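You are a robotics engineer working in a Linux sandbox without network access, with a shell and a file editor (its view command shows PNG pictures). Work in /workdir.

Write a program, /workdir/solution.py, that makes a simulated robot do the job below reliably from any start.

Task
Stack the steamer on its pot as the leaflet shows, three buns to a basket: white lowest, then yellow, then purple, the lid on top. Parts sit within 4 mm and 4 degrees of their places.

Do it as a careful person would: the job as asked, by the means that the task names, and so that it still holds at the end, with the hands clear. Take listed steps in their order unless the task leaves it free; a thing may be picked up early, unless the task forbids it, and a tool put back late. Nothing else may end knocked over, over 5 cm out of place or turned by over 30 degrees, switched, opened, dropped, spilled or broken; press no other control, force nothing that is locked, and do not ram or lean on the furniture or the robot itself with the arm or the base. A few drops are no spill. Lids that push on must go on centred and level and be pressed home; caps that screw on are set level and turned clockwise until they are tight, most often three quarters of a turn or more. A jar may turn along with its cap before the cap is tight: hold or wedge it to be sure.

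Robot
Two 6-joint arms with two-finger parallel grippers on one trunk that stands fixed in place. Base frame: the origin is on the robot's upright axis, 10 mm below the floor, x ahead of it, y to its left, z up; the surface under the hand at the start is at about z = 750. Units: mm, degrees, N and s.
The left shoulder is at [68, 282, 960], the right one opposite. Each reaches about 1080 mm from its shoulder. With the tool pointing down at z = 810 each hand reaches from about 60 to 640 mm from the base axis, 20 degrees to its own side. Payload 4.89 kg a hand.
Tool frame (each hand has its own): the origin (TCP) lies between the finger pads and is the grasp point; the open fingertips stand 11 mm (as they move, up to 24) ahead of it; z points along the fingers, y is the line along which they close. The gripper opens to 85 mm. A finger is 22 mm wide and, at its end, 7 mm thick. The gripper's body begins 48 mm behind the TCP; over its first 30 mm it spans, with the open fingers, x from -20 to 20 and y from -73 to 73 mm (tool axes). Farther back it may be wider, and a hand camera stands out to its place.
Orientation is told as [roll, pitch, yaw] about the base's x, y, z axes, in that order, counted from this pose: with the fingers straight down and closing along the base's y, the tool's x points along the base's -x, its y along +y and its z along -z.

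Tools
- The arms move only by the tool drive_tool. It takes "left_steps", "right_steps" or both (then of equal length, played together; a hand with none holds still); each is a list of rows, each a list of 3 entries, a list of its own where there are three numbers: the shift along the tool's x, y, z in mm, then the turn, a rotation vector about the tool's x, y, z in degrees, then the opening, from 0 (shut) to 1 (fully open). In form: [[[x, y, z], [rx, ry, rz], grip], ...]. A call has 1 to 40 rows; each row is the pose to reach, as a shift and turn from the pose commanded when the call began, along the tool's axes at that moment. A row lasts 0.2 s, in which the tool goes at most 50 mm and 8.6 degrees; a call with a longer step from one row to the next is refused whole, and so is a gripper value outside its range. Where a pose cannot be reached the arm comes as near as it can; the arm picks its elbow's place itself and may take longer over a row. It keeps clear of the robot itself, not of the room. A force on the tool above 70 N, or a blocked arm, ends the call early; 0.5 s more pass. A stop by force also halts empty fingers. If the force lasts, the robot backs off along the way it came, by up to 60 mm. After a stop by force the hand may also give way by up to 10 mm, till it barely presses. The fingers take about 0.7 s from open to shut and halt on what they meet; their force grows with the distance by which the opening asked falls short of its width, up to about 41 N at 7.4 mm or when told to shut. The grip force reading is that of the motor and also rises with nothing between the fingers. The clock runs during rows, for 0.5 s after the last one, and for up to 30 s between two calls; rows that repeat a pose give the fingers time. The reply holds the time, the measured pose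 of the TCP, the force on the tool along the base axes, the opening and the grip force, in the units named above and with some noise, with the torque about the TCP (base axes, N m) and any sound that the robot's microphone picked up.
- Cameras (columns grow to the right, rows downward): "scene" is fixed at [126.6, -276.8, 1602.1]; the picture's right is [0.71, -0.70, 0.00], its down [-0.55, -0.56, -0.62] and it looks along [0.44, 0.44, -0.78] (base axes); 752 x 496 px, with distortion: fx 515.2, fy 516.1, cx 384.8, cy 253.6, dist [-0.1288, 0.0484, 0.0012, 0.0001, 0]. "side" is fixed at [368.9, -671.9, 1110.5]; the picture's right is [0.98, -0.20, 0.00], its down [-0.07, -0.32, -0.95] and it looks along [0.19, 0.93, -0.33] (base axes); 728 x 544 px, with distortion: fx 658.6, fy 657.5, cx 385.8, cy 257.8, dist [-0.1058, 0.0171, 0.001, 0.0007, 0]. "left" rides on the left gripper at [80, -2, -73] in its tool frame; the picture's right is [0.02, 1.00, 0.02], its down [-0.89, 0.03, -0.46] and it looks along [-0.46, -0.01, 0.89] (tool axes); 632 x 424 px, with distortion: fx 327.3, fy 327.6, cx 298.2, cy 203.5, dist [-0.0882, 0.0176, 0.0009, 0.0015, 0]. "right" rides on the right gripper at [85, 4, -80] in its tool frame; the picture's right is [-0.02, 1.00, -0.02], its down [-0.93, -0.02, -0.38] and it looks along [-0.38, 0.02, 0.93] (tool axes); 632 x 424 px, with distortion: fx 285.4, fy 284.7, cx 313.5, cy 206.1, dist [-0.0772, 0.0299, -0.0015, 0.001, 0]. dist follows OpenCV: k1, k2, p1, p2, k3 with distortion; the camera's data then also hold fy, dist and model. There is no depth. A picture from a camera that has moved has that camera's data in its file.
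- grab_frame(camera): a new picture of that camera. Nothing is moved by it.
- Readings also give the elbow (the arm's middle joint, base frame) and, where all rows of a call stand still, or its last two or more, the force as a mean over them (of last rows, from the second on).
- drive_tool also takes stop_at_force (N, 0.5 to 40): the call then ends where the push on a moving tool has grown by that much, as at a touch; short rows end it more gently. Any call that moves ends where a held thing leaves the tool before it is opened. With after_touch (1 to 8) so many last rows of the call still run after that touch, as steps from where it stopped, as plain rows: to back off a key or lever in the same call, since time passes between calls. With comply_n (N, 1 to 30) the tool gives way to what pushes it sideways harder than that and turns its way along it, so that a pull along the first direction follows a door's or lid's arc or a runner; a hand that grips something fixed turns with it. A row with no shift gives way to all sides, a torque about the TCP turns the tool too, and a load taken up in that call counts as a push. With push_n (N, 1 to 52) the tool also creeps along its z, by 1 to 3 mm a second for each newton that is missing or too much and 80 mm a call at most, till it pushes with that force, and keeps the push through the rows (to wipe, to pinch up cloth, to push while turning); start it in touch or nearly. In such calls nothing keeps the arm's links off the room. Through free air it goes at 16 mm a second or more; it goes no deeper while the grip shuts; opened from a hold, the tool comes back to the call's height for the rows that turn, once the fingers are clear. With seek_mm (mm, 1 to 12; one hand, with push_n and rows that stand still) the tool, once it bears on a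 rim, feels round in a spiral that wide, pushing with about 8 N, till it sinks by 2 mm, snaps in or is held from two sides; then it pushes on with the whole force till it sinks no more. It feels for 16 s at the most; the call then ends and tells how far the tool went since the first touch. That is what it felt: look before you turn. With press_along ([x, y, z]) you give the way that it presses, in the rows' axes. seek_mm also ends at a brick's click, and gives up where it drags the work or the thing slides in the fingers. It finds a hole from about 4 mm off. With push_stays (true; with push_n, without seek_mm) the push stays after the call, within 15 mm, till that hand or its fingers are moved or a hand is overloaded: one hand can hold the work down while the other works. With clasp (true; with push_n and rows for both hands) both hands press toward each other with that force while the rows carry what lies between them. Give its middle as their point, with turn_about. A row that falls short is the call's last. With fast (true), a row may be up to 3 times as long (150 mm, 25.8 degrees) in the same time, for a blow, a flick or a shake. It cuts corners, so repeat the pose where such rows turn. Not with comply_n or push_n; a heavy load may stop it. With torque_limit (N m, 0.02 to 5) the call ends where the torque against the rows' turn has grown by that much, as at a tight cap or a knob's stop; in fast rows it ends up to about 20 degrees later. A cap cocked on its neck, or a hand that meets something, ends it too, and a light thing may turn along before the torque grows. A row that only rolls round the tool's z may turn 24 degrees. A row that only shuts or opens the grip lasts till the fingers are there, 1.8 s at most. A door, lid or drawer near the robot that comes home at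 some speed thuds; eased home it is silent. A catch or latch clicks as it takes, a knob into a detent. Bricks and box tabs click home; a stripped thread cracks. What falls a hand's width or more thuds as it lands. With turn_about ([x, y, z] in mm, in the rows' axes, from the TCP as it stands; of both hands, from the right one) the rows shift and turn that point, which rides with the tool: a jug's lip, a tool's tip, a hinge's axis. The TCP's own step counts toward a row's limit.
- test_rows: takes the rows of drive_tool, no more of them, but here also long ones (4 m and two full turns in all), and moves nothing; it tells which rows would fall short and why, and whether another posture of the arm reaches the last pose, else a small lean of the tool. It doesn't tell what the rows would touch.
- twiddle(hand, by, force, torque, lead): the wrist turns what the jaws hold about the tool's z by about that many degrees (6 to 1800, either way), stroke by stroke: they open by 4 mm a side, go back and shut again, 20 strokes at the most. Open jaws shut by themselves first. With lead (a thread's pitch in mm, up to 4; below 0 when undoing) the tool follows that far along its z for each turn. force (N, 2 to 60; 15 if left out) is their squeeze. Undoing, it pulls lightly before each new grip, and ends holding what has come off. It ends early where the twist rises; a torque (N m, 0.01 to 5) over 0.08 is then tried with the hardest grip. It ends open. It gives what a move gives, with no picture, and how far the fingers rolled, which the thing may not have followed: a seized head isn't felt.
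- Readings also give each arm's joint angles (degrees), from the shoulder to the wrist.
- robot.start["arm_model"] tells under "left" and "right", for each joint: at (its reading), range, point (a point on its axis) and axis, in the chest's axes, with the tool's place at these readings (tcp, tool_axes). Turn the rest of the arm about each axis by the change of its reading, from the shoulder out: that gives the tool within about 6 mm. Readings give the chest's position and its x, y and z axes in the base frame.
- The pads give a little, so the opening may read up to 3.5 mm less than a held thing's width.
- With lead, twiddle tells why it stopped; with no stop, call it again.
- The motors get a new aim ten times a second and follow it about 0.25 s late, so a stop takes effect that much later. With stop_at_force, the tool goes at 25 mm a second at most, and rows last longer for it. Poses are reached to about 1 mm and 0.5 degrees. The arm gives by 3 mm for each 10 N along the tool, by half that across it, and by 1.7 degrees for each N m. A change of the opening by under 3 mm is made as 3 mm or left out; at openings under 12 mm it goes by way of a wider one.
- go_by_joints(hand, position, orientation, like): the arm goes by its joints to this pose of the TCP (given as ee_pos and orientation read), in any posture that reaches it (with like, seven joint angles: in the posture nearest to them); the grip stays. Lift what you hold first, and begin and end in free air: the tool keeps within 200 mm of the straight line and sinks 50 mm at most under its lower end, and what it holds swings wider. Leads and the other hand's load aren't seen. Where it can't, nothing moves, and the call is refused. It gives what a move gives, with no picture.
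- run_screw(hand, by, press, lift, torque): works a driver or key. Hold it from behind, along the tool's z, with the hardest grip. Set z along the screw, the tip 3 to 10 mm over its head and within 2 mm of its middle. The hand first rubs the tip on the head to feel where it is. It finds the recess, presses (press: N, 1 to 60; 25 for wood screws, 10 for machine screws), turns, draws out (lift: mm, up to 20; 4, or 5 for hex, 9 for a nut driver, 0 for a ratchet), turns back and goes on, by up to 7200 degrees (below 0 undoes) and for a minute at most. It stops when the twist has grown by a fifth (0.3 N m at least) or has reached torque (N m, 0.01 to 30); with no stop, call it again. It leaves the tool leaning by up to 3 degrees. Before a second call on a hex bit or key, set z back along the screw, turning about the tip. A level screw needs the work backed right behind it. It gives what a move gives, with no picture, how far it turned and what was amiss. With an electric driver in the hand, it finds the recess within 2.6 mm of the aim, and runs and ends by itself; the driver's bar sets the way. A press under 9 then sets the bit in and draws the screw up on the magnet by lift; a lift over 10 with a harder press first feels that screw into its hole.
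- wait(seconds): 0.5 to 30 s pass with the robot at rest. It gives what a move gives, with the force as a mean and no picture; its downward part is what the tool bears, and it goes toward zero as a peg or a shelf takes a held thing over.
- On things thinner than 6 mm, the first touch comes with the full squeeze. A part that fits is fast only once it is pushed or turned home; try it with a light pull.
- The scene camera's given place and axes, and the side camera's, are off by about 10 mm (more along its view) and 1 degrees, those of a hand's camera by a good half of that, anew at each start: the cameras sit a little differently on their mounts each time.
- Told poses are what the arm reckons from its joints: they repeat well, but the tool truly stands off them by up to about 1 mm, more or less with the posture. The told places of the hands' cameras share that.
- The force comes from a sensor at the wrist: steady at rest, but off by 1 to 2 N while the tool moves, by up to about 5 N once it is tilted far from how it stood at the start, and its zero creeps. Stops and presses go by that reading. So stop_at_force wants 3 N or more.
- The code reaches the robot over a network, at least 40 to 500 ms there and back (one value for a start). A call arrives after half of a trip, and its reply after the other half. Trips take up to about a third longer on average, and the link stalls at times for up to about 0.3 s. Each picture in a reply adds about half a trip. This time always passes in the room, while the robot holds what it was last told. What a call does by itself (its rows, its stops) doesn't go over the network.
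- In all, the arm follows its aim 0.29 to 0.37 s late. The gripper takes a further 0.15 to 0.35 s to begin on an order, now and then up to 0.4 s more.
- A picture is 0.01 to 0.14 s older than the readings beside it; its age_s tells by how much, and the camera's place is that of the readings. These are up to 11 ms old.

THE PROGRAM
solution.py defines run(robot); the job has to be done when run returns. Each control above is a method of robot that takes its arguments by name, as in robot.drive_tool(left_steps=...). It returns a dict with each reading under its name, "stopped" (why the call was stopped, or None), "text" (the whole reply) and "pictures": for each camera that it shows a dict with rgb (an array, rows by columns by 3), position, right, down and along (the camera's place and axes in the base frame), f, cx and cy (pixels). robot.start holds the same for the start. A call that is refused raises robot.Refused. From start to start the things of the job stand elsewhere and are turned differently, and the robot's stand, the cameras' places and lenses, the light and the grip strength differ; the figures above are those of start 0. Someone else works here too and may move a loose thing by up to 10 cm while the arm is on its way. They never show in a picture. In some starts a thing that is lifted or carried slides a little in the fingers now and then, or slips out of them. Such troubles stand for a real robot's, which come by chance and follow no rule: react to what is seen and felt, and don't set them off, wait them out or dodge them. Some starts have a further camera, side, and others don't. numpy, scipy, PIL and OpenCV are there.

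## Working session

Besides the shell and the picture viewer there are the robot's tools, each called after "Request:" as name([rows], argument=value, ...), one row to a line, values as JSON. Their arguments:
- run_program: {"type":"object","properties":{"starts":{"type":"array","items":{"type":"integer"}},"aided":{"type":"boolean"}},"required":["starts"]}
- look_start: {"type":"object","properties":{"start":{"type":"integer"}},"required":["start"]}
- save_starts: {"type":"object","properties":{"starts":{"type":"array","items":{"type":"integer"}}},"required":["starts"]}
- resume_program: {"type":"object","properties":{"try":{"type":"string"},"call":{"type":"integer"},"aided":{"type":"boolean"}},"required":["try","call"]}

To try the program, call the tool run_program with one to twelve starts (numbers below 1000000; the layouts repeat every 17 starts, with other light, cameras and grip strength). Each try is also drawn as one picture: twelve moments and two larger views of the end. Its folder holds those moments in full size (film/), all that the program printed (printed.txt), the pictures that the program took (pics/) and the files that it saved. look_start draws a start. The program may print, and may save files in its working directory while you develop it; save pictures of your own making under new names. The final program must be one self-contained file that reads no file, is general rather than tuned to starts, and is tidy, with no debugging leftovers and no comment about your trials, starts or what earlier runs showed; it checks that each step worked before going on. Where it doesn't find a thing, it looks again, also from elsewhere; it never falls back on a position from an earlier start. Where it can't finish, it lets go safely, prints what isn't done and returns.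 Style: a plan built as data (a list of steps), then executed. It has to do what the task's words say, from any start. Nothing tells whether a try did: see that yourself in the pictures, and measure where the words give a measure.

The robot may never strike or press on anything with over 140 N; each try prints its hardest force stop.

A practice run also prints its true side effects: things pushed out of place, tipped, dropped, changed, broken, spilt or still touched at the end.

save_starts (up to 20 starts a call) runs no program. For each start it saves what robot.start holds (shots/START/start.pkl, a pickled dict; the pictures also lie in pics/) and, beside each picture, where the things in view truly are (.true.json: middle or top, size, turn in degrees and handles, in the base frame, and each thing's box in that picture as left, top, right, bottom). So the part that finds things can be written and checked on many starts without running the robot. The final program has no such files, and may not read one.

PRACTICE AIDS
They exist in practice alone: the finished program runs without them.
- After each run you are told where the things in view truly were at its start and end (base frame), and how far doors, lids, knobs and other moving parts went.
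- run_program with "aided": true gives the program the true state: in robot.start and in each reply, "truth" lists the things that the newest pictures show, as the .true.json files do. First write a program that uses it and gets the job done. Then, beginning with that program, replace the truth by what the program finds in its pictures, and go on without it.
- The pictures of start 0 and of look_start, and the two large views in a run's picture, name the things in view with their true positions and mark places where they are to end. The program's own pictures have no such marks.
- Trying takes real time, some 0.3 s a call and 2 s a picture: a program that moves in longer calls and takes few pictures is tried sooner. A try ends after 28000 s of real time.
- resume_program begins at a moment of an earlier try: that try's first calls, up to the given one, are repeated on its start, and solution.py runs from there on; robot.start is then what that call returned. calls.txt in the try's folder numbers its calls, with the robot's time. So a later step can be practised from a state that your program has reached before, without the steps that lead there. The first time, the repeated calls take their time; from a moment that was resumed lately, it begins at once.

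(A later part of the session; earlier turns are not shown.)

```bash
cd /workdir && cat src/k_job.py
```

```text
# ---------------------------------------------------------------- the job

class Job:
    """What is known about the table, and the actions that change it."""

    def __init__(self, robot):
        self.arms = {side: Arm(robot, side) for side in ('right', 'left')}
        self.table = ROUGH_TABLE
        self.pot = None
        self.tiers = 0           # how many baskets, and the lid, lie on the pot
        self.sway = np.zeros(3)  # how far the top tier stands off the pot's axis
        self.done = set()        # the steps that pictures have confirmed
        self.judged = set()      # the slots that have been measured before
        self.loose = []          # the parts that are not in their places yet
        self.spots = None        # where the parts first stood: places that bear a thing and have room
        self.clutter = np.zeros((0, 3))
        self.fixtures = None     # the clutter as it was at first
        self.surveys = 0
        self.unsure = True
        self.inspector = None    # the arm whose camera last measured the stack
        self.origin = None       # where the held part was picked up

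    # ------------------------------------------------------------ knowledge

    def target(self, step):
        """The step's part as it is to sit in the stack; a new tier comes as near to the pot's axis as it can."""
        place = UP * (SEAT['pot'] + SEAT['basket'] * (step.tier - 1))
        if step.kind in BUNS:
            place = place + UP * BASKET_FLOOR + toward(step.slot) * SLOT_RADIUS
        pose = self.pot.pose @ Pose(place * self.pot.scale, spin(UP * step.slot))
        sway = max(norm(self.sway) - SEAT_PLAY * (step.tier > self.tiers), 0) * unit(self.sway)
        return Thing(step.kind, pose.shifted(sway), self.pot.scale)

    @property
    def stack(self):
        return [self.pot] + [self.target(step) for step in self.done] if self.pot else []

    @property
    def summit(self):
        return self.target(COVERS[self.tiers - 1]) if self.tiers else self.pot

    @property
    def todo(self):
        return [step for step in PLAN if step not in self.done]

    @property
    def missing(self):
        return Counter(step.kind for step in self.todo) - Counter(t.kind for t in self.loose if not t.doubtful)

    def on_stack(self, thing):
        return apart(thing.middle, self.pot.middle) < self.pot.radius

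    @property
    def obstacles(self):
        return Obstacles(self.stack + [t for t in self.loose if t.is_bun or not t.doubtful], self.clutter, self.table)

    def other(self, arm):
        return next(other for other in self.arms.values() if other is not arm)

    # ------------------------------------------------------------ getting about

    def travel(self, arm, goal, opening=None, watched=False):
        """Take a hand to the goal; the other one makes way, or turns to watch the stack."""
        waypoints = self.obstacles.route(arm, goal)
        path = [pose for leg in zip([arm.pose] + waypoints, waypoints) for pose in arm.line(*leg)]
        swept = [np.concatenate(part) for part in zip(*(
            arm.spheres(pose, held=arm.held) for pose in path + [goal.raised(-80)]))]
        other = self.other(arm)
        if watched or sphere_gap(other.spheres(other.pose), swept) < 40:
            self.stand_aside(other, swept, watched)
        arm.move(*waypoints, opening=opening, pace=0.7 if arm.held else 1.0)

    def stand_aside(self, arm, swept, watching):
        options, obstacles = [], self.obstacles
        for x, y in itertools.product(range(380, 741, 60), range(70, 561, 70)):
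            place = np.array([x, y * arm.outward, self.table + 320])
            pose, cost = Pose(place, FINGERS_DOWN), 0.0
            if watching:
                pose = Pose(place, tool_axes(0, -33, heading(self.pot.middle - place)))
                cost = 0.3 * abs(apart(self.pot.middle, place) - 220)
            posture, spheres = arm.posture(pose), arm.spheres(pose)
            if posture.possible:
                gap = sphere_gap(spheres, swept)
                cost += crowding(np.r_[gap - 30, obstacles.gaps(*spheres)], 30) - 0.25 * min(gap, 160)
                options.append((cost + 0.7 * posture.exposure, pose))
        goal = min(options, key=lambda option: option[0])[1]
        arm.move(*obstacles.route(arm, goal), opening=FULL_OPENING)

    # ------------------------------------------------------------ looking

    def calibrate(self, arm):
        centre, views = np.array([525.0, -30.0, self.table]), []
        for angles, distance, offset in CALIBRATION_VIEWS:
            self.travel(arm, arm.aiming(centre + [*offset, 0], distance, tool_axes(*angles)), FULL_OPENING)
            views.append(arm.look())
        error, table, agreeing = calibrate(views, centre)
        if agreeing < 150:
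            raise Setback(f'the {arm.side} camera saw too little of the table')
        arm.camera_error = error
        self.table = table if self.other(arm).camera_error is None else (table + self.table) / 2

    def survey(self):
        """Look over the whole table, each time from slightly other places, and find every part anew."""
        offset = toward(137.5 * self.surveys) * [45, 25, 0] * min(self.surveys, 1)
        self.surveys += 1
        views, clouds = [], []
        for side, arm in self.arms.items():
            if arm.camera_error is None:
                self.calibrate(arm)
            for row in SURVEY_VIEWS[side]:
                for x, y, roll, pitch in row:
                    self.travel(arm, Pose(offset + [x, y, self.table + 345], tool_axes(roll, pitch, 0)), FULL_OPENING)
                    views.append(arm.look(self.other(arm)))
                clouds += [stereo_points(*pair) for pair in zip(views[-len(row):], views[1 - len(row):])]
        self.take_stock(views)
        cells = solid_cells(clouds)
        self.clutter = cells[(cells[:, 2] > self.table + 25) & (cells[:, 2] < self.table + 300)]
        for thing in self.stack + self.loose:
            if not thing.doubtful:
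                self.explain_clutter(thing)
        if self.fixtures is None:
            self.fixtures = self.clutter
        self.find_fallen(views)
        self.unsure, self.inspector = False, None

    def find_fallen(self, views):
        """Fit a missing basket or lid to the largest heap of clutter that was not there at first."""
        new = self.clutter[cdist(self.clutter, self.fixtures).min(1, initial=math.inf) > 25]
        for kind in self.missing:
            if kind not in BUNS and len(new) > 8:
                near = cdist(new, new) < 110
                heap = new[near[near.sum(1).argmax()]]
                guess = Thing(kind, Pose((heap.min(0) + heap.max(0)) / 2 - 50 * UP), self.pot.scale)
                self.adopt(confirmed(fit_any_way_up(guess, views), views))

    def adopt(self, thing):
        if thing is not None:
            self.loose = distinct(self.loose + [replace(thing, doubtful=False)])
            self.explain_clutter(thing)

    def explain_clutter(self, thing):
        """Drop the points of clutter that belong to a known part."""
        near = apart(self.clutter, thing.middle) < thing.radius
        self.clutter = self.clutter[~near & (thing.distances(self.clutter) > (15 if thing.is_bun else 30))]

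    def take_stock(self, views):
        centre, half = np.array([750.0, 150.0, self.table]), 700
        if self.pot is None:
            pots = recognise('pot', views, centre, half, 1.0, growth=5)
            if not pots:
                raise Setback('the pot was not seen')
            parts = pots[:1] + recognise('basket', views, centre + 6 * UP, half, pots[0].scale, growth=3)
            turn = spin(UP * 180 * (pots[0].pose.axes[0, 1] < 0))
            self.pot = replace(pots[0].turned(turn), scale=np.mean([part.scale for part in parts]))
        else:
            self.count_tiers(views)
        for view in views:
            view.hide(np.vstack([self.pot.shell(), self.summit.shell()]), 1)
        found = []
        for kind, needed in Counter(step.kind for step in self.todo).items():
            things = [thing for thing in recognise(kind, views, centre + 6 * UP, half, self.pot.scale, lenient=True)
                      if not self.on_stack(thing)]
            sure = [thing for thing in things if not thing.doubtful]
            found += sure if len(sure) >= needed else things
        if self.spots is None:
            self.loose = distinct(found)
            self.spots = np.array([thing.pose.pos for thing in [self.pot] + self.loose if not thing.doubtful])
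        else:
            self.loose = [self.recall(thing) for thing in distinct(found)]

    def recall(self, thing):
        """A bun that has stayed in its place lies as it did; any other may have rolled over."""
        if not thing.is_bun:
            return thing
        return next((old for old in self.loose if old.kind == thing.kind and apart(old.middle, thing.middle) < 4),
                    replace(thing, doubtful=True))

    def count_tiers(self, views):
        """Find the stack again; a part may have fallen onto it or off it."""
        before = self.tiers
        for self.tiers in range(min(before + 1, len(COVERS)), max(before - 2, -1), -1):
            seen = self.find_again(self.summit, views, 250) or self.find_askew(views)
            if seen is not None:
                self.done = {step for step in self.done if step.tier <= self.tiers}
                if lies_level(seen, self.summit):
                    self.follow_stack(seen)
                return
        self.tiers = before
        raise Setback('the stack was not seen')

    def find_again(self, thing, views, half=130):
        """The thing as the views show it, where it was or nearby; None if they do not."""
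        again = confirmed(fit(thing, views, shift=4, rise=0.7 if thing.is_bun else 3), views, expected=True)
        found = [again] if again else self.strangers(thing, views, half)
        return next((new for new in found if abs(new.middle[2] - thing.middle[2]) < 22), None)

    def strangers(self, thing, views, half, lenient=False):
        """What the views show of a thing's kind round it, nearest first, without the other known parts."""
        others = [t for t in self.stack + self.loose
                  if t.kind == thing.kind and not t.doubtful and apart(t.middle, thing.middle) > 5]
        found = recognise(thing.kind, views, thing.upright().pose.pos, half, thing.scale, lenient=lenient)
        return sorted((new for new in found if all(norm(new.middle - t.middle) > 15 for t in others)),
                      key=lambda new: apart(new.middle, thing.middle))

    def find_askew(self, views):
        """The topmost part, if it lies aslant on the stack."""
        seen = confirmed(fit_any_way_up(self.summit, views), views) if self.tiers else None
        if seen and self.on_stack(seen) and abs(seen.middle[2] - self.summit.middle[2] - seen.tilt) < 22:
            return seen
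        return None

    def see_summit(self, views):
        seen = self.find_again(self.summit, views) or self.find_askew(views)
        if seen is None:
            raise Setback('the top of the stack was not seen')
        return seen

    def follow_stack(self, seen):
        """Bring the stack up to date from its topmost part. A small shift is play between the tiers."""
        shift = seen.middle - self.summit.middle
        if seen.kind == 'pot' or has_moved(seen, self.summit):
            self.pot = self.pot.at(self.pot.pose.shifted(shift)).turned(spin(UP * misturn(seen, self.summit)))
        else:
            self.pot = self.pot.at(self.pot.pose.raised(shift[2]))
            self.sway = self.sway + shift * [1, 1, 0]

    def overview(self, arm, thing):
        """Two views down onto a thing."""
        views, bearing = [], arm.posture(Pose(thing.top, FINGERS_DOWN)).bearing
        for roll in (-12, 12):
            poses = [arm.within_reach(arm.aiming(thing.top, 200, tool_axes(roll, pitch, bearing)))
                     for pitch in (12, 2, -8, -18)]
            goal = next((pose for pose in poses if arm.posture(pose).slack > 12), poses[-1])
            self.travel(arm, goal, FULL_OPENING)
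            views.append(arm.look())
        return views

    def look_round(self, thing):
        """Close views of a thing, from as different sides as there is room for and a clear sight."""
        arm = self.arms['left' if thing.middle[1] > self.pot.middle[1] + 60 else 'right']
        bearing = arm.posture(Pose(thing.middle, FINGERS_DOWN)).bearing
        obstacles, rest, options, chosen, views = self.obstacles, self.obstacles.without(thing), [], [], []
        open_air = np.linspace(arm.base, self.spots, 12)
        for turn, pitch, farther in itertools.product(range(-150, 151, 25), (-20, -6, 8, 22), (0, 60, 120)):
            pose = arm.aiming(thing.middle, 180 + thing.radius + farther, tool_axes(0, pitch, bearing + turn))
            posture, eye = arm.posture(pose), pose.place(arm.mount.pos)
            if posture.possible and obstacles.gaps(*arm.spheres(pose)).min() > 22:
                cost = (0.1 * abs(turn) + 0.15 * farther + 250 * rest.hidden_share(thing, eye)
                        + 0.3 * posture.exposure + max(apart(open_air, posture.joints[-1]).min() - 130, 0))
                if cost < 130:
                    options.append((cost, turn, eye - thing.middle, pose))
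        while options and len(chosen) < 4:
            costs = [cost + sum(2 * max(55 - angle_between(sight, taken), 0) for _, _, taken, _ in chosen)
                     for cost, _, sight, _ in options]
            chosen.append(options.pop(np.argmin(costs)))
        for *_, pose in sorted(chosen, key=lambda option: option[1]):
            self.travel(arm, pose, FULL_OPENING)
            views.append(arm.look(self.other(arm)))
        return views

    def examine(self, thing):
        """Settle whether a doubtful thing is a part, and how it lies."""
        views = self.look_round(thing)
        self.loose.remove(thing)
        if len(views) < 2:
            views += self.overview(self.arms['left' if thing.middle[1] > 0 else 'right'], thing)
        guesses = [thing] + self.strangers(thing, views, thing.radius + 70, lenient=True)[:1]
        best = max((fit_any_way_up(guess, views) for guess in guesses), key=lambda t: t.support)
        self.adopt(confirmed(best, views, expected=best.is_bun))

    def inspect(self, arm):
        """Look at the top tier, and count as done only what sits in its place."""
        views = self.overview(arm, self.summit)
        seen, self.inspector = self.see_summit(views), arm
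        steps = [step for step in PLAN if step.tier == self.tiers]
        self.done -= set(steps)
        self.loose = [thing for thing in self.loose if not self.on_stack(thing)]
        if self.tiers and not is_seated(seen, self.summit):
            self.loose.append(seen)
            return
        self.follow_stack(seen)
        self.done.update(steps[:1])
        if len(steps) > 1:
            self.check_buns(steps[1:], views)

    def check_buns(self, steps, views):
        floor = self.summit.place(UP * BASKET_FLOOR)
        buns = list(filter(self.on_stack, recognise(steps[0].kind, views, floor, 90, self.pot.scale, lenient=True)))
        outside = sum(thing.kind == steps[0].kind and not thing.doubtful for thing in self.loose)
        for count, bun in enumerate(buns, outside):
            step = min(steps, key=lambda s: apart(bun.middle, self.target(s).middle))
            if bun.support > 0.55 and fills_slot(bun, self.target(step), 3.2 if step in self.judged else 2.6):
                self.done.add(step)
            elif not bun.doubtful or count < len(steps):
                astray = norm(bun.middle - self.target(step).middle) > 8
                self.loose.append(replace(bun, doubtful=bun.doubtful or astray))
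            if not bun.doubtful:
                self.judged.add(step)

    # ------------------------------------------------------------ handling

    def parts_for(self, step):
        """The parts that a step can use. One that lies or leans on the stack comes before all others."""
        while True:
            things = [thing for thing in self.loose if thing.kind == step.kind]
            things = [t for t in things if apart(t.middle, self.pot.middle) < self.pot.radius + t.radius - 12] or things
            if not things:
                raise Setback('the part was not seen')
            sure = [thing for thing in things if not thing.doubtful]
            if sure:
                return sorted(sure, key=lambda thing: apart(thing.middle, self.pot.middle))
            self.examine(max(things, key=lambda thing: thing.support))

    def choose(self, step):
        """The part to use for a step, and the grasp for it.

        A bun that is already in the basket is passed on to a slot that is hard to reach otherwise.
        """
        sources = [(thing, None) for thing in self.parts_for(step)]
        if step.kind in BUNS and not any(thing.is_upset or self.on_stack(thing) for thing, _ in sources):
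            sources += [(self.target(s), s) for s in PLAN[:PLAN.index(step)] if s.kind == step.kind]
        options, goal, obstacles = [], self.target(step).pose, self.obstacles
        sides = ('right', 'left') if step.kind in BUNS else ('left', 'right')
        for side, (thing, vacated) in itertools.product(sides, sources):
            if thing.is_upset:
                grasp = righting_grasp(self.arms[side], thing, self.spots, obstacles)
            else:
                grasp = best_grasp(self.arms[side], thing, goal, obstacles)
            options.append((grasp.cost + 15 * sides.index(side) + 40 * bool(vacated), thing, vacated, grasp))
            if options[-1][0] < 40:
                break
        cost, thing, vacated, grasp = min(options, key=lambda option: option[0])
        if cost > 1200:
            raise Setback('no hand can get at the part')
        if vacated:
            self.done.remove(vacated)
            self.loose.append(thing)
        return thing, grasp

    def approach(self, step):
        """Hover over a part for the step until a fresh picture agrees with the plan."""
        for _ in range(4):
            thing, grasp = self.choose(step)
            arm, handling = grasp.arm, HANDLING[step.kind]
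            self.travel(arm, grasp.pick.raised(handling.hover), handling.width * thing.scale + handling.play)
            views, largest = [arm.look()], 0.0
            hold = thing.pose.inverse() @ grasp.pick
            for near in self.loose:
                if near is thing or (not near.doubtful and near.distances(grasp.pick.pos[None])[0] < 60):
                    again = self.find_again(near, views)
                    if again is None and near is thing:
                        raise Setback('the part is no longer where it was')
                    if again is not None:
                        change = norm(again.shell() - near.shell()).max()
                        near.pose, near.doubtful = again.pose, near.is_bun and change > 12
                        largest = max(largest, change)
            if largest < 7:
                return thing, replace(grasp, pick=thing.pose @ hold)
        raise Setback('the part does not stay in one place')

    def pick_up(self, thing, grasp):
        arm, handling = grasp.arm, HANDLING[thing.kind]
        arm.move(grasp.pick.raised(40), pace=0.5)
        if arm.feel(grasp.pick, 6.0):
            if arm.pose.pos[2] - grasp.pick.pos[2] > 4:
                arm.failures.append(grasp.pick)
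                raise Setback('the fingers met something on the way down')
            arm.move(arm.pose.raised(3))
        arm.grip(0.0)
        if not -4.5 - 10 * thing.is_upset < arm.opening - handling.width * thing.scale < 4.5:
            raise Setback(f'the fingers closed to {arm.opening:.0f} mm')
        arm.hold(thing)
        self.loose.remove(thing)
        self.origin = thing.pose
        if self.on_stack(thing) and not thing.is_bun:
            self.tiers -= 1
        arm.move(arm.pose.raised(handling.hover), pace=0.4)

    def check_hold(self, arm):
        """Measure how the part sits in the fingers. Returns the view, with the part masked."""
        view, load = arm.look(), arm.load()
        if not has_part(arm):
            raise Setback('the part has left the fingers')
        if load.is_bun:
            steady, slid = fit(load, [view], 0.8, 0.8), fit(load, [view], 6, 6)
            seen = slid if slid.support > max(steady.support + 0.2, 0.55) else steady
        else:
            seen = max(fit(load, [view], 2.5, 2.5, 2.5), fit(load, [view], 6, 6, 9), key=lambda t: t.support)
        if seen.support > (0.5 if load.is_bun else 0.6):
            arm.hold(confirmed(seen, [view], expected=True) or seen)
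        elif not load.is_bun:
            raise Setback('the part was not seen in the fingers')
        view.hide(arm.load().shell())
        return view

    def set_down(self, step, grasp):
        arm, handling = grasp.arm, HANDLING[step.kind]
        covers, watcher = not arm.held.is_bun, self.other(arm)
        self.travel(arm, grasp.place.raised(handling.hover), watched=covers)
        view = self.check_hold(arm)
        seen = None if covers else self.find_again(self.summit, [view])
        if seen:
            self.follow_stack(seen)
        else:
            if not covers:
                self.stand_aside(watcher, arm.spheres(arm.pose), watching=True)
            seen = self.see_summit([watcher.look(arm)])
            if has_moved(seen, self.summit):
                self.follow_stack(seen)
        above = seating(arm, self.target(step).pose)
        if apart(above.pos, arm.pose.pos) > 15:
            self.travel(arm, above.raised(handling.hover))
        arm.move(above.raised(handling.hover - 20), pace=0.5)
        if arm.feel(above.raised(14), 6.0):
            raise Setback('the part met something on the way down')
        if covers:
            self.check_hold(arm)
        seat = seating(arm, self.target(step).pose)
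        arm.move(seat.raised(12), pace=0.3)
        if not arm.feel(seat.raised(-9), 4.0, pace=0.03):
            raise Setback('nothing bears the part')
        if arm.pose.pos[2] - seat.pos[2] > (5.5 if covers else 10):
            raise Setback('the part does not go home')
        self.tiers += covers
        self.release(arm)

    def lay_aside(self, arm, pose):
        """Lay the held part on the table, where it will be looked at again before it is used."""
        self.travel(arm, pose.raised(60))
        if not (arm.feel(pose.raised(15), 6.0) or arm.feel(pose.raised(-25), 4.0, pace=0.04)):
            raise Setback('nothing bears the part')
        self.loose.append(replace(arm.load(), doubtful=True))
        self.release(arm)

    def release(self, arm):
        handling = HANDLING[arm.held.kind]
        arm.grip(arm.opening + (RELEASE_PLAY + 1 if arm.held.is_bun else handling.play))
        arm.held = None
        arm.move(arm.pose.raised(handling.hover), pace=0.4)

    def attempt(self, step):
        thing, grasp = self.approach(step)
        self.pick_up(thing, grasp)
        if thing.is_upset:
            self.lay_aside(grasp.arm, grasp.place)
        else:
            self.set_down(step, grasp)
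            self.inspect(grasp.arm)

    def advance(self):
        """Make sure of how things stand, then try the first step that is not done."""
        if self.unsure:
            self.free_hands()
            self.survey()
        if self.inspector is None or (self.todo[0] in COVERS and self.inspector.side != 'left'):
            self.inspect(self.arms['left'])
        if self.todo:
            self.attempt(self.todo[0])

    def free_hands(self):
        """Put back what is held, and lift the hands clear."""
        for arm in self.arms.values():
            if has_part(arm):
                self.lay_aside(arm, self.origin @ arm.held.pose.inverse())
            arm.held = None
            arm.grip(min(arm.opening + 8, FULL_OPENING))
            arm.move(arm.pose.raised(np.clip(self.table + 330 - arm.pose.pos[2], 0, 80)), pace=0.5)


def has_part(arm):
    return arm.held is not None and arm.opening > 0.5 * HANDLING[arm.held.kind].width


def misturn(thing, target):
    """How far a thing is turned from a target that looks the same after half a turn."""
    return wrap(heading(thing.pose.axes[:, 0]) - heading(target.pose.axes[:, 0]), 180)


def has_moved(thing, target):
    return apart(thing.middle, target.middle) > 6


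def lies_level(thing, target):
    return thing.tilt < 1.8 and abs(thing.middle[2] - target.middle[2]) < 4.0


def is_seated(thing, target):
    """Whether a basket or lid has gone home. If it is level but far off, the whole stack was moved."""
    return lies_level(thing, target) and (abs(misturn(thing, target)) < 2.5 or has_moved(thing, target))


def fills_slot(bun, target, tolerance):
    return apart(bun.middle, target.middle) < tolerance and abs(bun.middle[2] - target.middle[2]) < 5.0


def seating(arm, goal):
    """The tool pose that sets the held thing level on the goal."""
    level = arm.load() if arm.held.is_bun else arm.load().upright()
    if level.kind == 'basket':
        level = level.turned(spin(-UP * misturn(level, level.at(goal))))
    return Pose(goal.pos, level.pose.axes) @ arm.held.pose.inverse()


def run(robot):
    job, tries = Job(robot), Counter()
    while job.todo and tries[job.todo[0]] < ATTEMPTS:
        step = job.todo[0]
        tries[step] += 1
        try:
            job.advance()
        except Exception as trouble:
            print(f'{step}: {trouble}')
            job.unsure = True
    try:
        job.free_hands()
    except Exception as trouble:
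        print(f'clearing the hands: {trouble}')
    print('Not done: ' + ', '.join(map(str, job.todo)) if job.todo else 'The steamer is stacked.')
```

```bash
cd /workdir && cat lib.py ed.py dev_trace.py dev_drop.py && cat t41.py && cat t42.py && cat tr.sh acc.py t38.py && ls runs
```

```text
import glob,pickle,time,sys
exec(compile(''.join(open(f).read() for f in sorted(glob.glob('/workdir/src/*.py'))),'/workdir/all.py','exec'))
open('/workdir/all.py','w').write(''.join(open(f).read() for f in sorted(glob.glob('/workdir/src/*.py'))))
np.set_printoptions(suppress=True,precision=2,linewidth=170)
def mkview(s,err=None):
    v=View(s['pic'])
    if err is not None: v=v.corrected(err)
    for h in ('left','right'):
        r=s['read']; p=np.array(r[h+'_ee_pos']); R=tool_axes(*r[h+'_orientation'])
        if h==s['cam']:
          for b in finger_boxes(r[h+'_opening']):
            v.hide(p+np.array(list(itertools.product(*b)))@R.T, 4 if err is not None else 18)
    return v
def grid_img(ims,nc,name='v/m.png'):
    ims=list(ims)
    while len(ims)%nc: ims.append(ims[0]*0)
    cv2.imwrite(name,np.clip(np.vstack([np.hstack(ims[i:i+nc]) for i in range(0,len(ims),nc)]),0,255).astype(np.uint8)[...,::-1])
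def crop(v,P,half,size=400,gain=1.3,draw=None):
    """virtual camera looking at P, upright, half-width in mm"""
    a=unit(P-v.pos); r=unit(np.cross(a,UP)) if abs(a[2])<.97 else unit(np.cross(a,[1,0,0.])); d=np.cross(a,r)
    g=(np.arange(size)-size/2)*2*half/size
    uv=v.project(P+g[None,:,None]*r+g[:,None,None]*d).astype(np.float32)
    im=np.clip(cv2.remap(v.rgb,uv,None,cv2.INTER_CUBIC)*gain,0,255).astype(np.uint8)
    for Q,col in (draw or []):
        Q=np.reshape(Q,(-1,3))-v.pos; Q=Q*(norm(P-v.pos)/(Q@a))[:,None]
        for q in Q: cv2.circle(im,(int(round(q@r*size/2/half+size/2)),int(round(q@d*size/2/half+size/2))),1,col,-1)
    return im
def ring(r,z,n=36): 
    a=np.arange(n)*2*np.pi/n; return np.c_[r*np.cos(a),r*np.sin(a),np.full(n,z)]
import os
from truth import truth
class Replay:
    """feeds a logged run's pictures to Arm.look()"""
    def __init__(s,d):
        s.dir=sorted(glob.glob('/workdir/runs/'+d))[-1]; s.start,s.log=pickle.load(open(s.dir+'/log.pkl','rb')); s.n=int(s.dir.split('start')[-1])
        s.arms={h:Arm(s,h) for h in('left','right')}
        s.calls=[i+1 for i,(n,kw,r) in enumerate(s.log) if n=='grab_frame' and kw['camera'] in s.arms]
        f=s.dir+'/cal.pkl'
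        if os.path.exists(f):
            s.cal=pickle.load(open(f,'rb'))
            for h in s.arms: s.arms[h].camera_error=s.cal[h][0]
        f=s.dir+'/states.pkl'
        if os.path.exists(f):
            s.states=pickle.load(open(f,'rb'))
            for h in s.arms: s.arms[h].camera_error=s.states[max(s.states)]['cal'][h] if s.states else None
    def state(s,call): return s.states[max(k for k in s.states if k<=call)]
    def things(s,call): return [Thing(k,Pose(p,a),sc) for k,p,a,sc in s.state(call)['things']]
    def side(s,call): return s.log[call-1][1]['camera']
    def grab_frame(s,camera):
        p=s.log[s.i][2]['pictures'][camera]
        return {'pictures':{camera:p if p['rgb'].ndim==3 else {**p,'rgb':cv2.imdecode(p['rgb'],1)}}}
    def view(s,call,other=False):
        s.i=call-1; a=s.arms[s.side(call)]
        for b in s.arms.values(): b.reply=next((r for n,kw,r in s.log[:call][::-1] if 'left_ee_pos' in r),s.start)
        return a.look([b for b in s.arms.values() if b is not a][0] if other else None)
    def truth(s,call): return s.log[call-1][2].get('truth',[])
def kind_of(t):
    n=t['name']
    return n.split()[1] if 'frozen' in n else n.split()[-1] if n.split()[-1] in('pot','basket','lid') else None
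def true_thing(t):
    k=kind_of(t); s=t['size'][1]/223 if k=='pot' else t['size'][0]/(42.4 if k in BUNS else 160)
    return Thing(k,Pose(np.array(t['centre'])-UP*HEIGHT[k]*s/2,spin([0,0,t['yaw']])),s)
def sub(f,a,b,n=1):
    f='/workdir/src/'+f; s=open(f).read()
    assert s.count(a)>=1,(f,a); assert n!=1 or s.count(a)==1,('many',f,a)
    open(f,'w').write(s.replace(a,b))

def block(f,a,b,new):
    f='/workdir/src/'+f; s=open(f).read(); i=s.index(a); j=s.index(b,i) if b else len(s); open(f,'w').write(s[:i]+new+s[j:])

import pickle, traceback, time as _time
np.set_printoptions(suppress=True,precision=1,linewidth=200)
class Recorder:
    def __init__(s, robot):
        s.r=robot; s.start=robot.start; s.Refused=robot.Refused; s.log=[]; s.truth=[]; s.t=0; s.lines=[]
    def say(s,*a): s.lines.append(f'{len(s.log)} {s.t:.0f}s '+' '.join(f'{x:.2f}' if isinstance(x,float) else str(x) for x in a))
    def __getattr__(s, name):
        def call(**kw):
            r=getattr(s.r,name)(**kw); s.t=r.get('time_s',s.t)
            q=dict(r); q['pictures']={c:{**p,'rgb':cv2.imencode('.png',p['rgb'])[1]} for c,p in r.get('pictures',{}).items()}
            s.log.append((name,kw,q))
            if name=='grab_frame': s.truth=r.get('truth',[])
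            if r.get('stopped') and 'as much as' not in r['stopped']: s.say('STOP',r['stopped'])
            for l in r.get('text','').split('\n'):
                if l and name!='grab_frame' and not l.startswith(('left_','right_','time_s','chest','stop')) and 'joints allow' not in l: s.say('TEXT',l[:200])
            return r
        return call
    def err(s,th):
        T=[t for t in s.truth if 'centre' in t and 'board' not in t['name'] and th.kind in t['name']]
        if not T: return ''
        c=th.place(UP*HEIGHT[th.kind]/2); t=min(T,key=lambda t:norm(c-t['centre']))
        return f"| err {c-t['centre']} tilt {th.tilt:.1f}/{t['tilt']}"+(f" yaw {wrap(heading(th.pose.axes[:,0])-t['yaw'],180):.1f}" if th.kind in('pot','basket') else '')
_run=run
def _rpy(p): return Rotation.from_matrix(p.axes@FINGERS_DOWN).as_euler('xyz',degrees=True).round()
def run(robot):
    rec=Recorder(robot); G=globals(); states={}
    def hook(owner,name,after=None,before=None):
        f=owner[name] if owner is G else getattr(owner,name,None)
        if f is None: return
        def g(*a,**k):
            b=before(*a,**k) if before else None
            r=f(*a,**k)
            if after: after(r,b,*a,**k)
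            return r
        if owner is G: G[name]=g
        else: setattr(owner,name,g)
    def snap(j): states[len(rec.log)]=dict(table=j.table,clutter=j.clutter,cal={h:a.camera_error for h,a in j.arms.items()},things=[(t.kind,t.pose.pos,t.pose.axes,t.scale) for t in j.stack+j.loose+[a.load() for a in j.arms.values() if a.held]])
    G['print']=lambda *a:rec.say('PRINT',*a)
    hook(Job,'attempt',before=lambda j,s:(rec.say('== ',s,s.slot),snap(j)))
    hook(Job,'survey',lambda r,b,j:(snap(j),rec.say('survey',j.table,round(j.pot.scale*1000),j.pot.pose.pos,''.join(sorted(t.kind[0].upper() if t.doubtful else t.kind[0] for t in j.loose)),len(j.clutter))))
    hook(Job,'choose',lambda r,b,*a:rec.say('choose',r[0].middle.round(),r[1].arm.side,round(r[1].cost),_rpy(r[1].pick),_rpy(r[1].place)))
    hook(Job,'examine',before=lambda j,t:(snap(j),rec.say('examine',t.kind,t.middle.round(),t.support)))
    hook(Job,'adopt',before=lambda j,t:rec.say('examined',*((t.kind,t.middle.round(),t.support,rec.err(t)) if t else ['REJECT'])))
    hook(Job,'approach',lambda r,b,*a:rec.say('approach',r[0].middle,rec.err(r[0])))
    hook(Job,'check_hold',lambda r,b,j,a:(snap(j),rec.say('hold',a.held.middle-b.middle,spin_vector(a.held.pose.axes@b.pose.axes.T),a.held.support,rec.err(a.load()))),lambda j,a:(snap(j),a.held)[1])
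    hook(Job,'stand_aside',lambda r,b,j,a,sw,*w,**k:rec.say('aside',a.side,a.pose.pos.round(),round(sphere_gap(a.spheres(a.pose),sw)),round(a.posture(a.pose).exposure)))
    hook(Job,'find_again',lambda r,b,j,t,*a,**k:rec.say(' again',t.kind,*((r.middle-t.middle,r.support,rec.err(r)) if r else ['NONE'])))
    for nm in('is_seated','fills_slot'): hook(G,nm,lambda r,b,t,g,*a:(norm(t.middle-g.middle)<20 or not t.is_bun) and rec.say('sits' if r else 'MISSED',t.kind,t.middle-g.middle,t.support,misturn(t,g) if t.kind=='basket' else '',rec.err(t)))
    hook(Arm,'feel',lambda r,b,a,p,*x,**k:rec.say('feel',r,a.pose.pos-p.pos,np.array(a.reply[a.side+'_force'])-b),lambda a,*x,**k:a.reply[a.side+'_force'])
    hook(Arm,'grip',lambda r,b,a,o:rec.say('grip',float(o),a.opening,a.reply[a.side+'_finger_force'],np.array(a.reply[a.side+'_force'])-b),lambda a,*x,**k:a.reply[a.side+'_force'])
    try:
        if 'dev_before' in G: dev_before(rec)
        _run(rec)
    except Exception: rec.say('CRASH',traceback.format_exc())
    finally:
        pickle.dump((rec.start,rec.log),open('log.pkl','wb')); pickle.dump(states,open('states.pkl','wb'))
        open('trace.txt','w').write('\n'.join(rec.lines)+'\n')

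def dev_before(rec):
    """practice only: let chosen parts fall in mid-air, as a slip would"""
    pick=Job.pick_up; n=[0]; rng=np.random.default_rng(int(rec.start['left_ee_pos'][0]*10))
    def f(j,thing,grasp):
        pick(j,thing,grasp); step=j.todo[0]; a=grasp.arm
        if thing.is_upset or step in seen or PLAN.index(step) not in WHICH: return
        seen.add(step); goal=grasp.place.raised(HANDLING[thing.kind].hover); W=j.obstacles.route(a,goal)
        path=[p for leg in zip([a.pose]+W,W) for p in a.line(*leg,.7)]
        swept=[np.concatenate(part) for part in zip(*(a.spheres(p,held=a.held) for p in path))]; o=j.other(a)
        if sphere_gap(o.spheres(o.pose),swept)<40: j.stand_aside(o,swept,False)
        k=int(rng.uniform(0,.9)*len(path)); back=a.pose.inverse(); rows=[]
        if k>3: a.follow(path[:k-3]); path=path[k-3:]; back=a.pose.inverse()
        a.follow(path[:5],opening=85); a.grip(0)
        rec.say('PRINT DROP',thing.kind,round(a.pose.pos[2]-j.table),round(apart(a.pose.pos,j.pot.middle)))
        raise Setback('dropped')
    seen=set(); Job.pick_up=f
WHICH=(0,1,2,4,5,6,9,12)
from lib import *
import json
def grain(lid, view):
    pixels = view.project(lid.place(circle(360)[:, None] * np.arange(24.0, 72.0)[:, None] + UP * 26))
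    grey = blur(sample(view.log, pixels) @ BRIGHT, 1.0)
    return np.clip(grey - cv2.blur(grey, (1, 15)), -0.03, 0.03) * view.shows(pixels)
R=Replay('018_start212'); ref=R.view(353); a=R.arms['left']; lid=R.things(353)[-1]
F=sorted(glob.glob('runs/023*/pics/*left.png')); i=1
def load(f,op):
    j=json.load(open(f[:-4]+'.json')); j['rgb']=cv2.imread(f)[...,::-1]; v=View(j); v.pos,v.axes=ref.pos,ref.axes
    for b in finger_boxes(op): v.hide(a.pose.place(box_corners(b)),5)
    l=fit(lid,[v],3,3,3); return grain(l,v)
out=[]
for l in open(glob.glob('runs/023*')[0]+'/trace.txt'):
    if i+1>=len(F): break
    if l.startswith('F0'):
        p,q=load(F[i],29),load(F[i+1],55); i+=2
        s=np.array([np.sum(np.roll(p,t,0)*q) for t in range(-30,31)])/math.sqrt((p*p).sum()*(q*q).sum())
        out.append(f"{l.split()[4]}:{s.argmax()-30}({s.max():.2f},{s[30]:.2f})")
    else: i+=1
print(*out); grid_img([np.repeat((x.T*4000+128)[...,None],3,2) for x in(p,q)],1)
from lib import *
R=Replay('019_start205'); ims=[]
for end in (443,521,622,667,765):
    K=[c for c in R.calls if c<=end][-4:]; V=[R.view(c,True) for c in K]; TH=R.things(end)
    B=max([t for t in TH if t.kind=='basket'],key=lambda t:t.middle[2]); th=max([t for t in TH if t.kind=='yellow'],key=lambda t:t.middle[2])
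    tr=max([t for c in K for t in R.truth(c) if kind_of(t)=='yellow'],key=lambda t:t['centre'][2])
    W=V
    for z in (46,60): W=[v.through(B.place(RIM_POINTS*(MOUTH_RADIUS-1)+UP*z)) for v in W]
    o=[]
    for X in (V,W):
        b=fit_any_way_up(th,X); o+=[b.place(UP*16)-tr['centre'],round(b.tilt),round(b.support,2),'|']
    print(end,tr['tilt'],round(apart(np.array(tr['centre']),B.middle)/B.scale),*o)
    if end in(443,521,622): ims+=[crop(v,b.middle,45,220,1.3,[(b.place(next(outline(b,v))[0]),(255,0,0))]) for v in V]
grid_img(ims,4)
#!/bin/bash
for d in /workdir/runs/$1*; do echo "## $(basename $d) $(tail -1 $d/trace.txt | cut -d' ' -f1,2)"; grep -E "${2:-PRINT|STOP|TEXT|MISSED|CRASH|NONE|survey|examine|Error|File}" $d/trace.txt | grep -v 'is stacked' | cut -c1-${3:-150} | head -${4:-25}; done
from lib import *
# accuracy of the final stack from the logged truth
for d in sorted(glob.glob('runs/'+sys.argv[1]+'*')):
    R=Replay(d[5:]); B={}
    for c in R.calls:
        T=R.truth(c); pots=[t for t in T if kind_of(t)=='pot']
        if pots: pot=true_thing(pots[0])
        for t in T:
            if kind_of(t) in BUNS and c>60 and apart(pot.middle,np.array(t['centre']))<60:
                l=pot.pose.local(np.array(t['centre'])); B[(kind_of(t),round((heading(l)-30)/120)%3)]=min(norm((l-toward(a)*36*pot.scale)[:2]) for a in(30,150,270))
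    print(d[5:],np.array(list(B.values())).round(1))
from lib import *
for d in sorted(glob.glob('runs/01[4589]*')):
    R=Replay(d[5:]); out=[]
    L=open(d+'/trace.txt').read().split('\n'); hold=None
    for l in L:
        if ' hold ' in l: hold=int(l.split()[0])
        if ' == ' in l: hold=None
        if hold and ('sits basket' in l or 'sits lid' in l or 'MISSED basket' in l):
            c=int(l.split()[0]); th=R.things(hold)[-1]
            if not th.is_bun:
                a,b=[min([t for t in R.truth(k) if kind_of(t)==th.kind],key=lambda t:norm(th.middle-UP*20-t['centre'])) for k in(hold,c)]
                out.append(f"{th.kind[0]}{wrap(b['yaw']-a['yaw']):.0f}/{norm((np.array(b['centre'])-a['centre'])[:2]):.0f}")
            hold=None
    print(d[5:],*out)
002_start0
004_start0
005_start0
006_start10
006_start11
006_start12
006_start14
006_start15
006_start16
006_start19
006_start21
007_start16
008_start0
008_start7
009_start0
009_start14
009_start4
010_start0
010_start17
011_start0
012_start4
013_start11
013_start14
014_start104
014_start105
014_start111
014_start113
014_start117
014_start118
015_start103
015_start107
015_start108
015_start114
016_start108
017_start108
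018_start208
018_start209
018_start210
018_start211
018_start212
018_start214
018_start217
019_start107
019_start108
019_start114
019_start205
019_start213
020_start212
021_start212
022_start212
023_start212
```

```bash
cd /workdir && cp -r src src_bak3 && time python3 t38.py && cat dev_lid.py dev_model.py && ls runs/018_start212 && cat runs/018_start212/printed.txt | head
```

```text
014_start104 b-1/1 b0/1 b0/1 l5/1
014_start105 b1/1 b-1/1 b-1/1 l0/1
014_start111 b0/1 b0/1 b0/1 l0/1
014_start113 b0/1 b0/1 b0/1 l0/1
014_start117 b0/0 b0/2 b0/1 l0/1
014_start118 b-1/1 b0/1 b1/1 l0/0
015_start103 b0/1 b0/1 b-1/1 l0/1
015_start107 b0/1 b0/1 b0/0
015_start108
015_start114 b0/0 b0/1 b-1/0 l0/1
018_start208 b0/1 b0/1 b0/1 b0/1 l0/1
018_start209 b0/1 b-1/0 b1/1 l-5/1
018_start210 b-1/1 b0/0 b0/0 b0/1 l0/1
018_start211 b0/1 b0/1 b0/0 l0/1
018_start212 b0/1 b-1/2 b0/1 l5/1
018_start214 b0/1 b0/1 b0/2 l0/0
018_start217 b1/0 b0/1 b1/1 l0/1
019_start107 b0/2
019_start108 b0/1 b1/1 b0/1 l0/1
019_start114 b0/1 b0/1 b0/0 l11/1
019_start205 b1/2 b0/1 b0/1 b1/2 b0/1
019_start213 b0/1 b-1/2 b0/1 l0/0

def run(robot):
    if 'arm_model' not in robot.start: robot.start.update(MODEL)
    a=Arm(robot,'left'); a.asked_opening=0.0; a.camera_error=np.array(CAL); a.held=Thing('lid',Pose(np.array(HELD[0]),np.array(HELD[1])),HELD[2])
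    def T():
        t=sorted([t for t in robot.grab_frame(camera='right')['truth'] if 'bamboo' in t['name']],key=lambda t:-t['centre'][2])
        return np.array([t[k]['centre']+[t[k]['yaw']] for k in (0,1)])
    z=a.load().pose.pos[2]; out=[]; H=a.held
    for k,(rel,force,pace) in enumerate(TESTS):
        a.hold(fit(a.load(),[a.look()],3,3,4)); s=T(); l=a.load().upright()
        top=Pose(np.r_[l.pose.pos[:2]+(s[1]-s[0])[:2]*.7,z],spin(UP*wrap(rel-s[0,3]+s[1,3]))@l.pose.axes)@a.held.pose.inverse()
        a.move(top.raised(-2),pace=.3); s=T()
        if force: hit=a.feel(top.raised(-22),force,pace=pace)
        else: hit=a.feel(a.pose.raised(53+2-(s[0,2]-s[1,2])),4.,pace=pace); a.grip(55)
        e=T()
        out.append(f"F{force:.0f}{'*' if hit else ' '} rel {(s[0,3]-s[1,3])%360:.0f} lid {(e-s)[0,3]:.0f} z {e[0,2]-e[1,2]:.0f} b {(e-s)[1,[0,1,3]].astype(int)}")
        if not force: a.move(fit(a.load(),[a.look()],3,3,2).upright().pose@H.pose.inverse(),pace=.3); a.grip(0); a.held=H
        a.move(a.pose.raised(14),pace=.3)
    open('trace.txt','w').write('\n'.join(out))
TESTS=[(rel,f,p) for rel in [195]*20 for f,p in ((0.,.03),(0.,.03),(4.,.03))]

MODEL={'arm_model': {'left': {'at': [7.82, 0.86, 0.0, 108.11, 109.0, 89.97, 7.82], 'range': [[-170.0, 170.0], [-95.0, 112.0], [0.0, 0.0], [2.0, 164.0], [-66.0, 273.0], [-170.0, 170.0], [-175.0, 175.0]], 'point': [[60.0, 420.0, 0.0], [41.2, 283.3, 0.0], [41.2, 283.3, 0.0], [65.4, 412.2, 425.0], [432.6, 361.7, 297.5], [415.3, 235.9, 297.5], [514.4, 222.3, 197.6]], 'axis': [[0.0, 0.0, -1.0], [0.1361, 0.9907, 0.0], [0.0, 0.0, 0.0], [0.1361, 0.9907, 0.0], [-0.1361, -0.9907, 0.0], [0.9907, -0.1361, 0.0004], [-0.0004, 0.0005, 1.0]], 'slides': [False, False, False, False, False, False, False], 'tcp': [514.5, 222.2, 55.5], 'tool_axes':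 [[-1.0, 0.0001, -0.0004], [0.0001, 1.0, -0.0005], [0.0004, -0.0005, -1.0]]}, 'right': {'at': [5.88, -2.38, 0.0, 105.9, 103.48, 89.99, 5.9], 'range': [[-170.0, 170.0], [-95.0, 112.0], [0.0, 0.0], [2.0, 164.0], [-66.0, 273.0], [-170.0, 170.0], [-175.0, 175.0]], 'point': [[60.0, -420.0, 0.0], [45.9, -282.7, 0.0], [45.9, -282.7, 0.0], [41.7, -414.8, 424.6], [420.9, -375.8, 333.0], [407.8, -249.5, 333.0], [507.3, -239.2, 233.0]], 'axis': [[0.0, 0.0, 1.0], [-0.1025, 0.9947, 0.0], [0.0, 0.0, 0.0], [-0.1025, 0.9947, 0.0], [0.1025, -0.9947, 0.0], [-0.9947, -0.1025, 0.0006], [-0.0006, 0.0002, -1.0]], 'slides': [False, False, False, False, False, False, False], 'tcp': [507.2, -239.2, 90.9], 'tool_axes': [[-1.0, 0.0004, 0.0006], [0.0004, 1.0, 0.0002], [-0.0006, 0.0002, -1.0]]}}, 'chest position': [-0.1, -0.2, 959.8]}
CAL=[0.7753257953852372, 2.557543026661454, 4.264103875458592, 0.3211562927162153, -0.5952131048398994, -0.22604195098891003]
HELD=[0.17623172811602217, 1.3273632643596898, 64.40180284136284],[[-0.9658711672897476, -0.25883057466728954, 0.009981072875085727], [-0.2589116423304719, 0.9658686111239434, -0.007911226911156694], [-0.007592737587647908, -0.010225441941681571, -0.9999188920472598]],1.0525106132892221
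calls.txt
film
film.png
log.pkl
pics
printed.txt
solution.py
states.pkl
trace.txt
real	0m4.762s
user	0m3.015s
sys	0m1.824s
```

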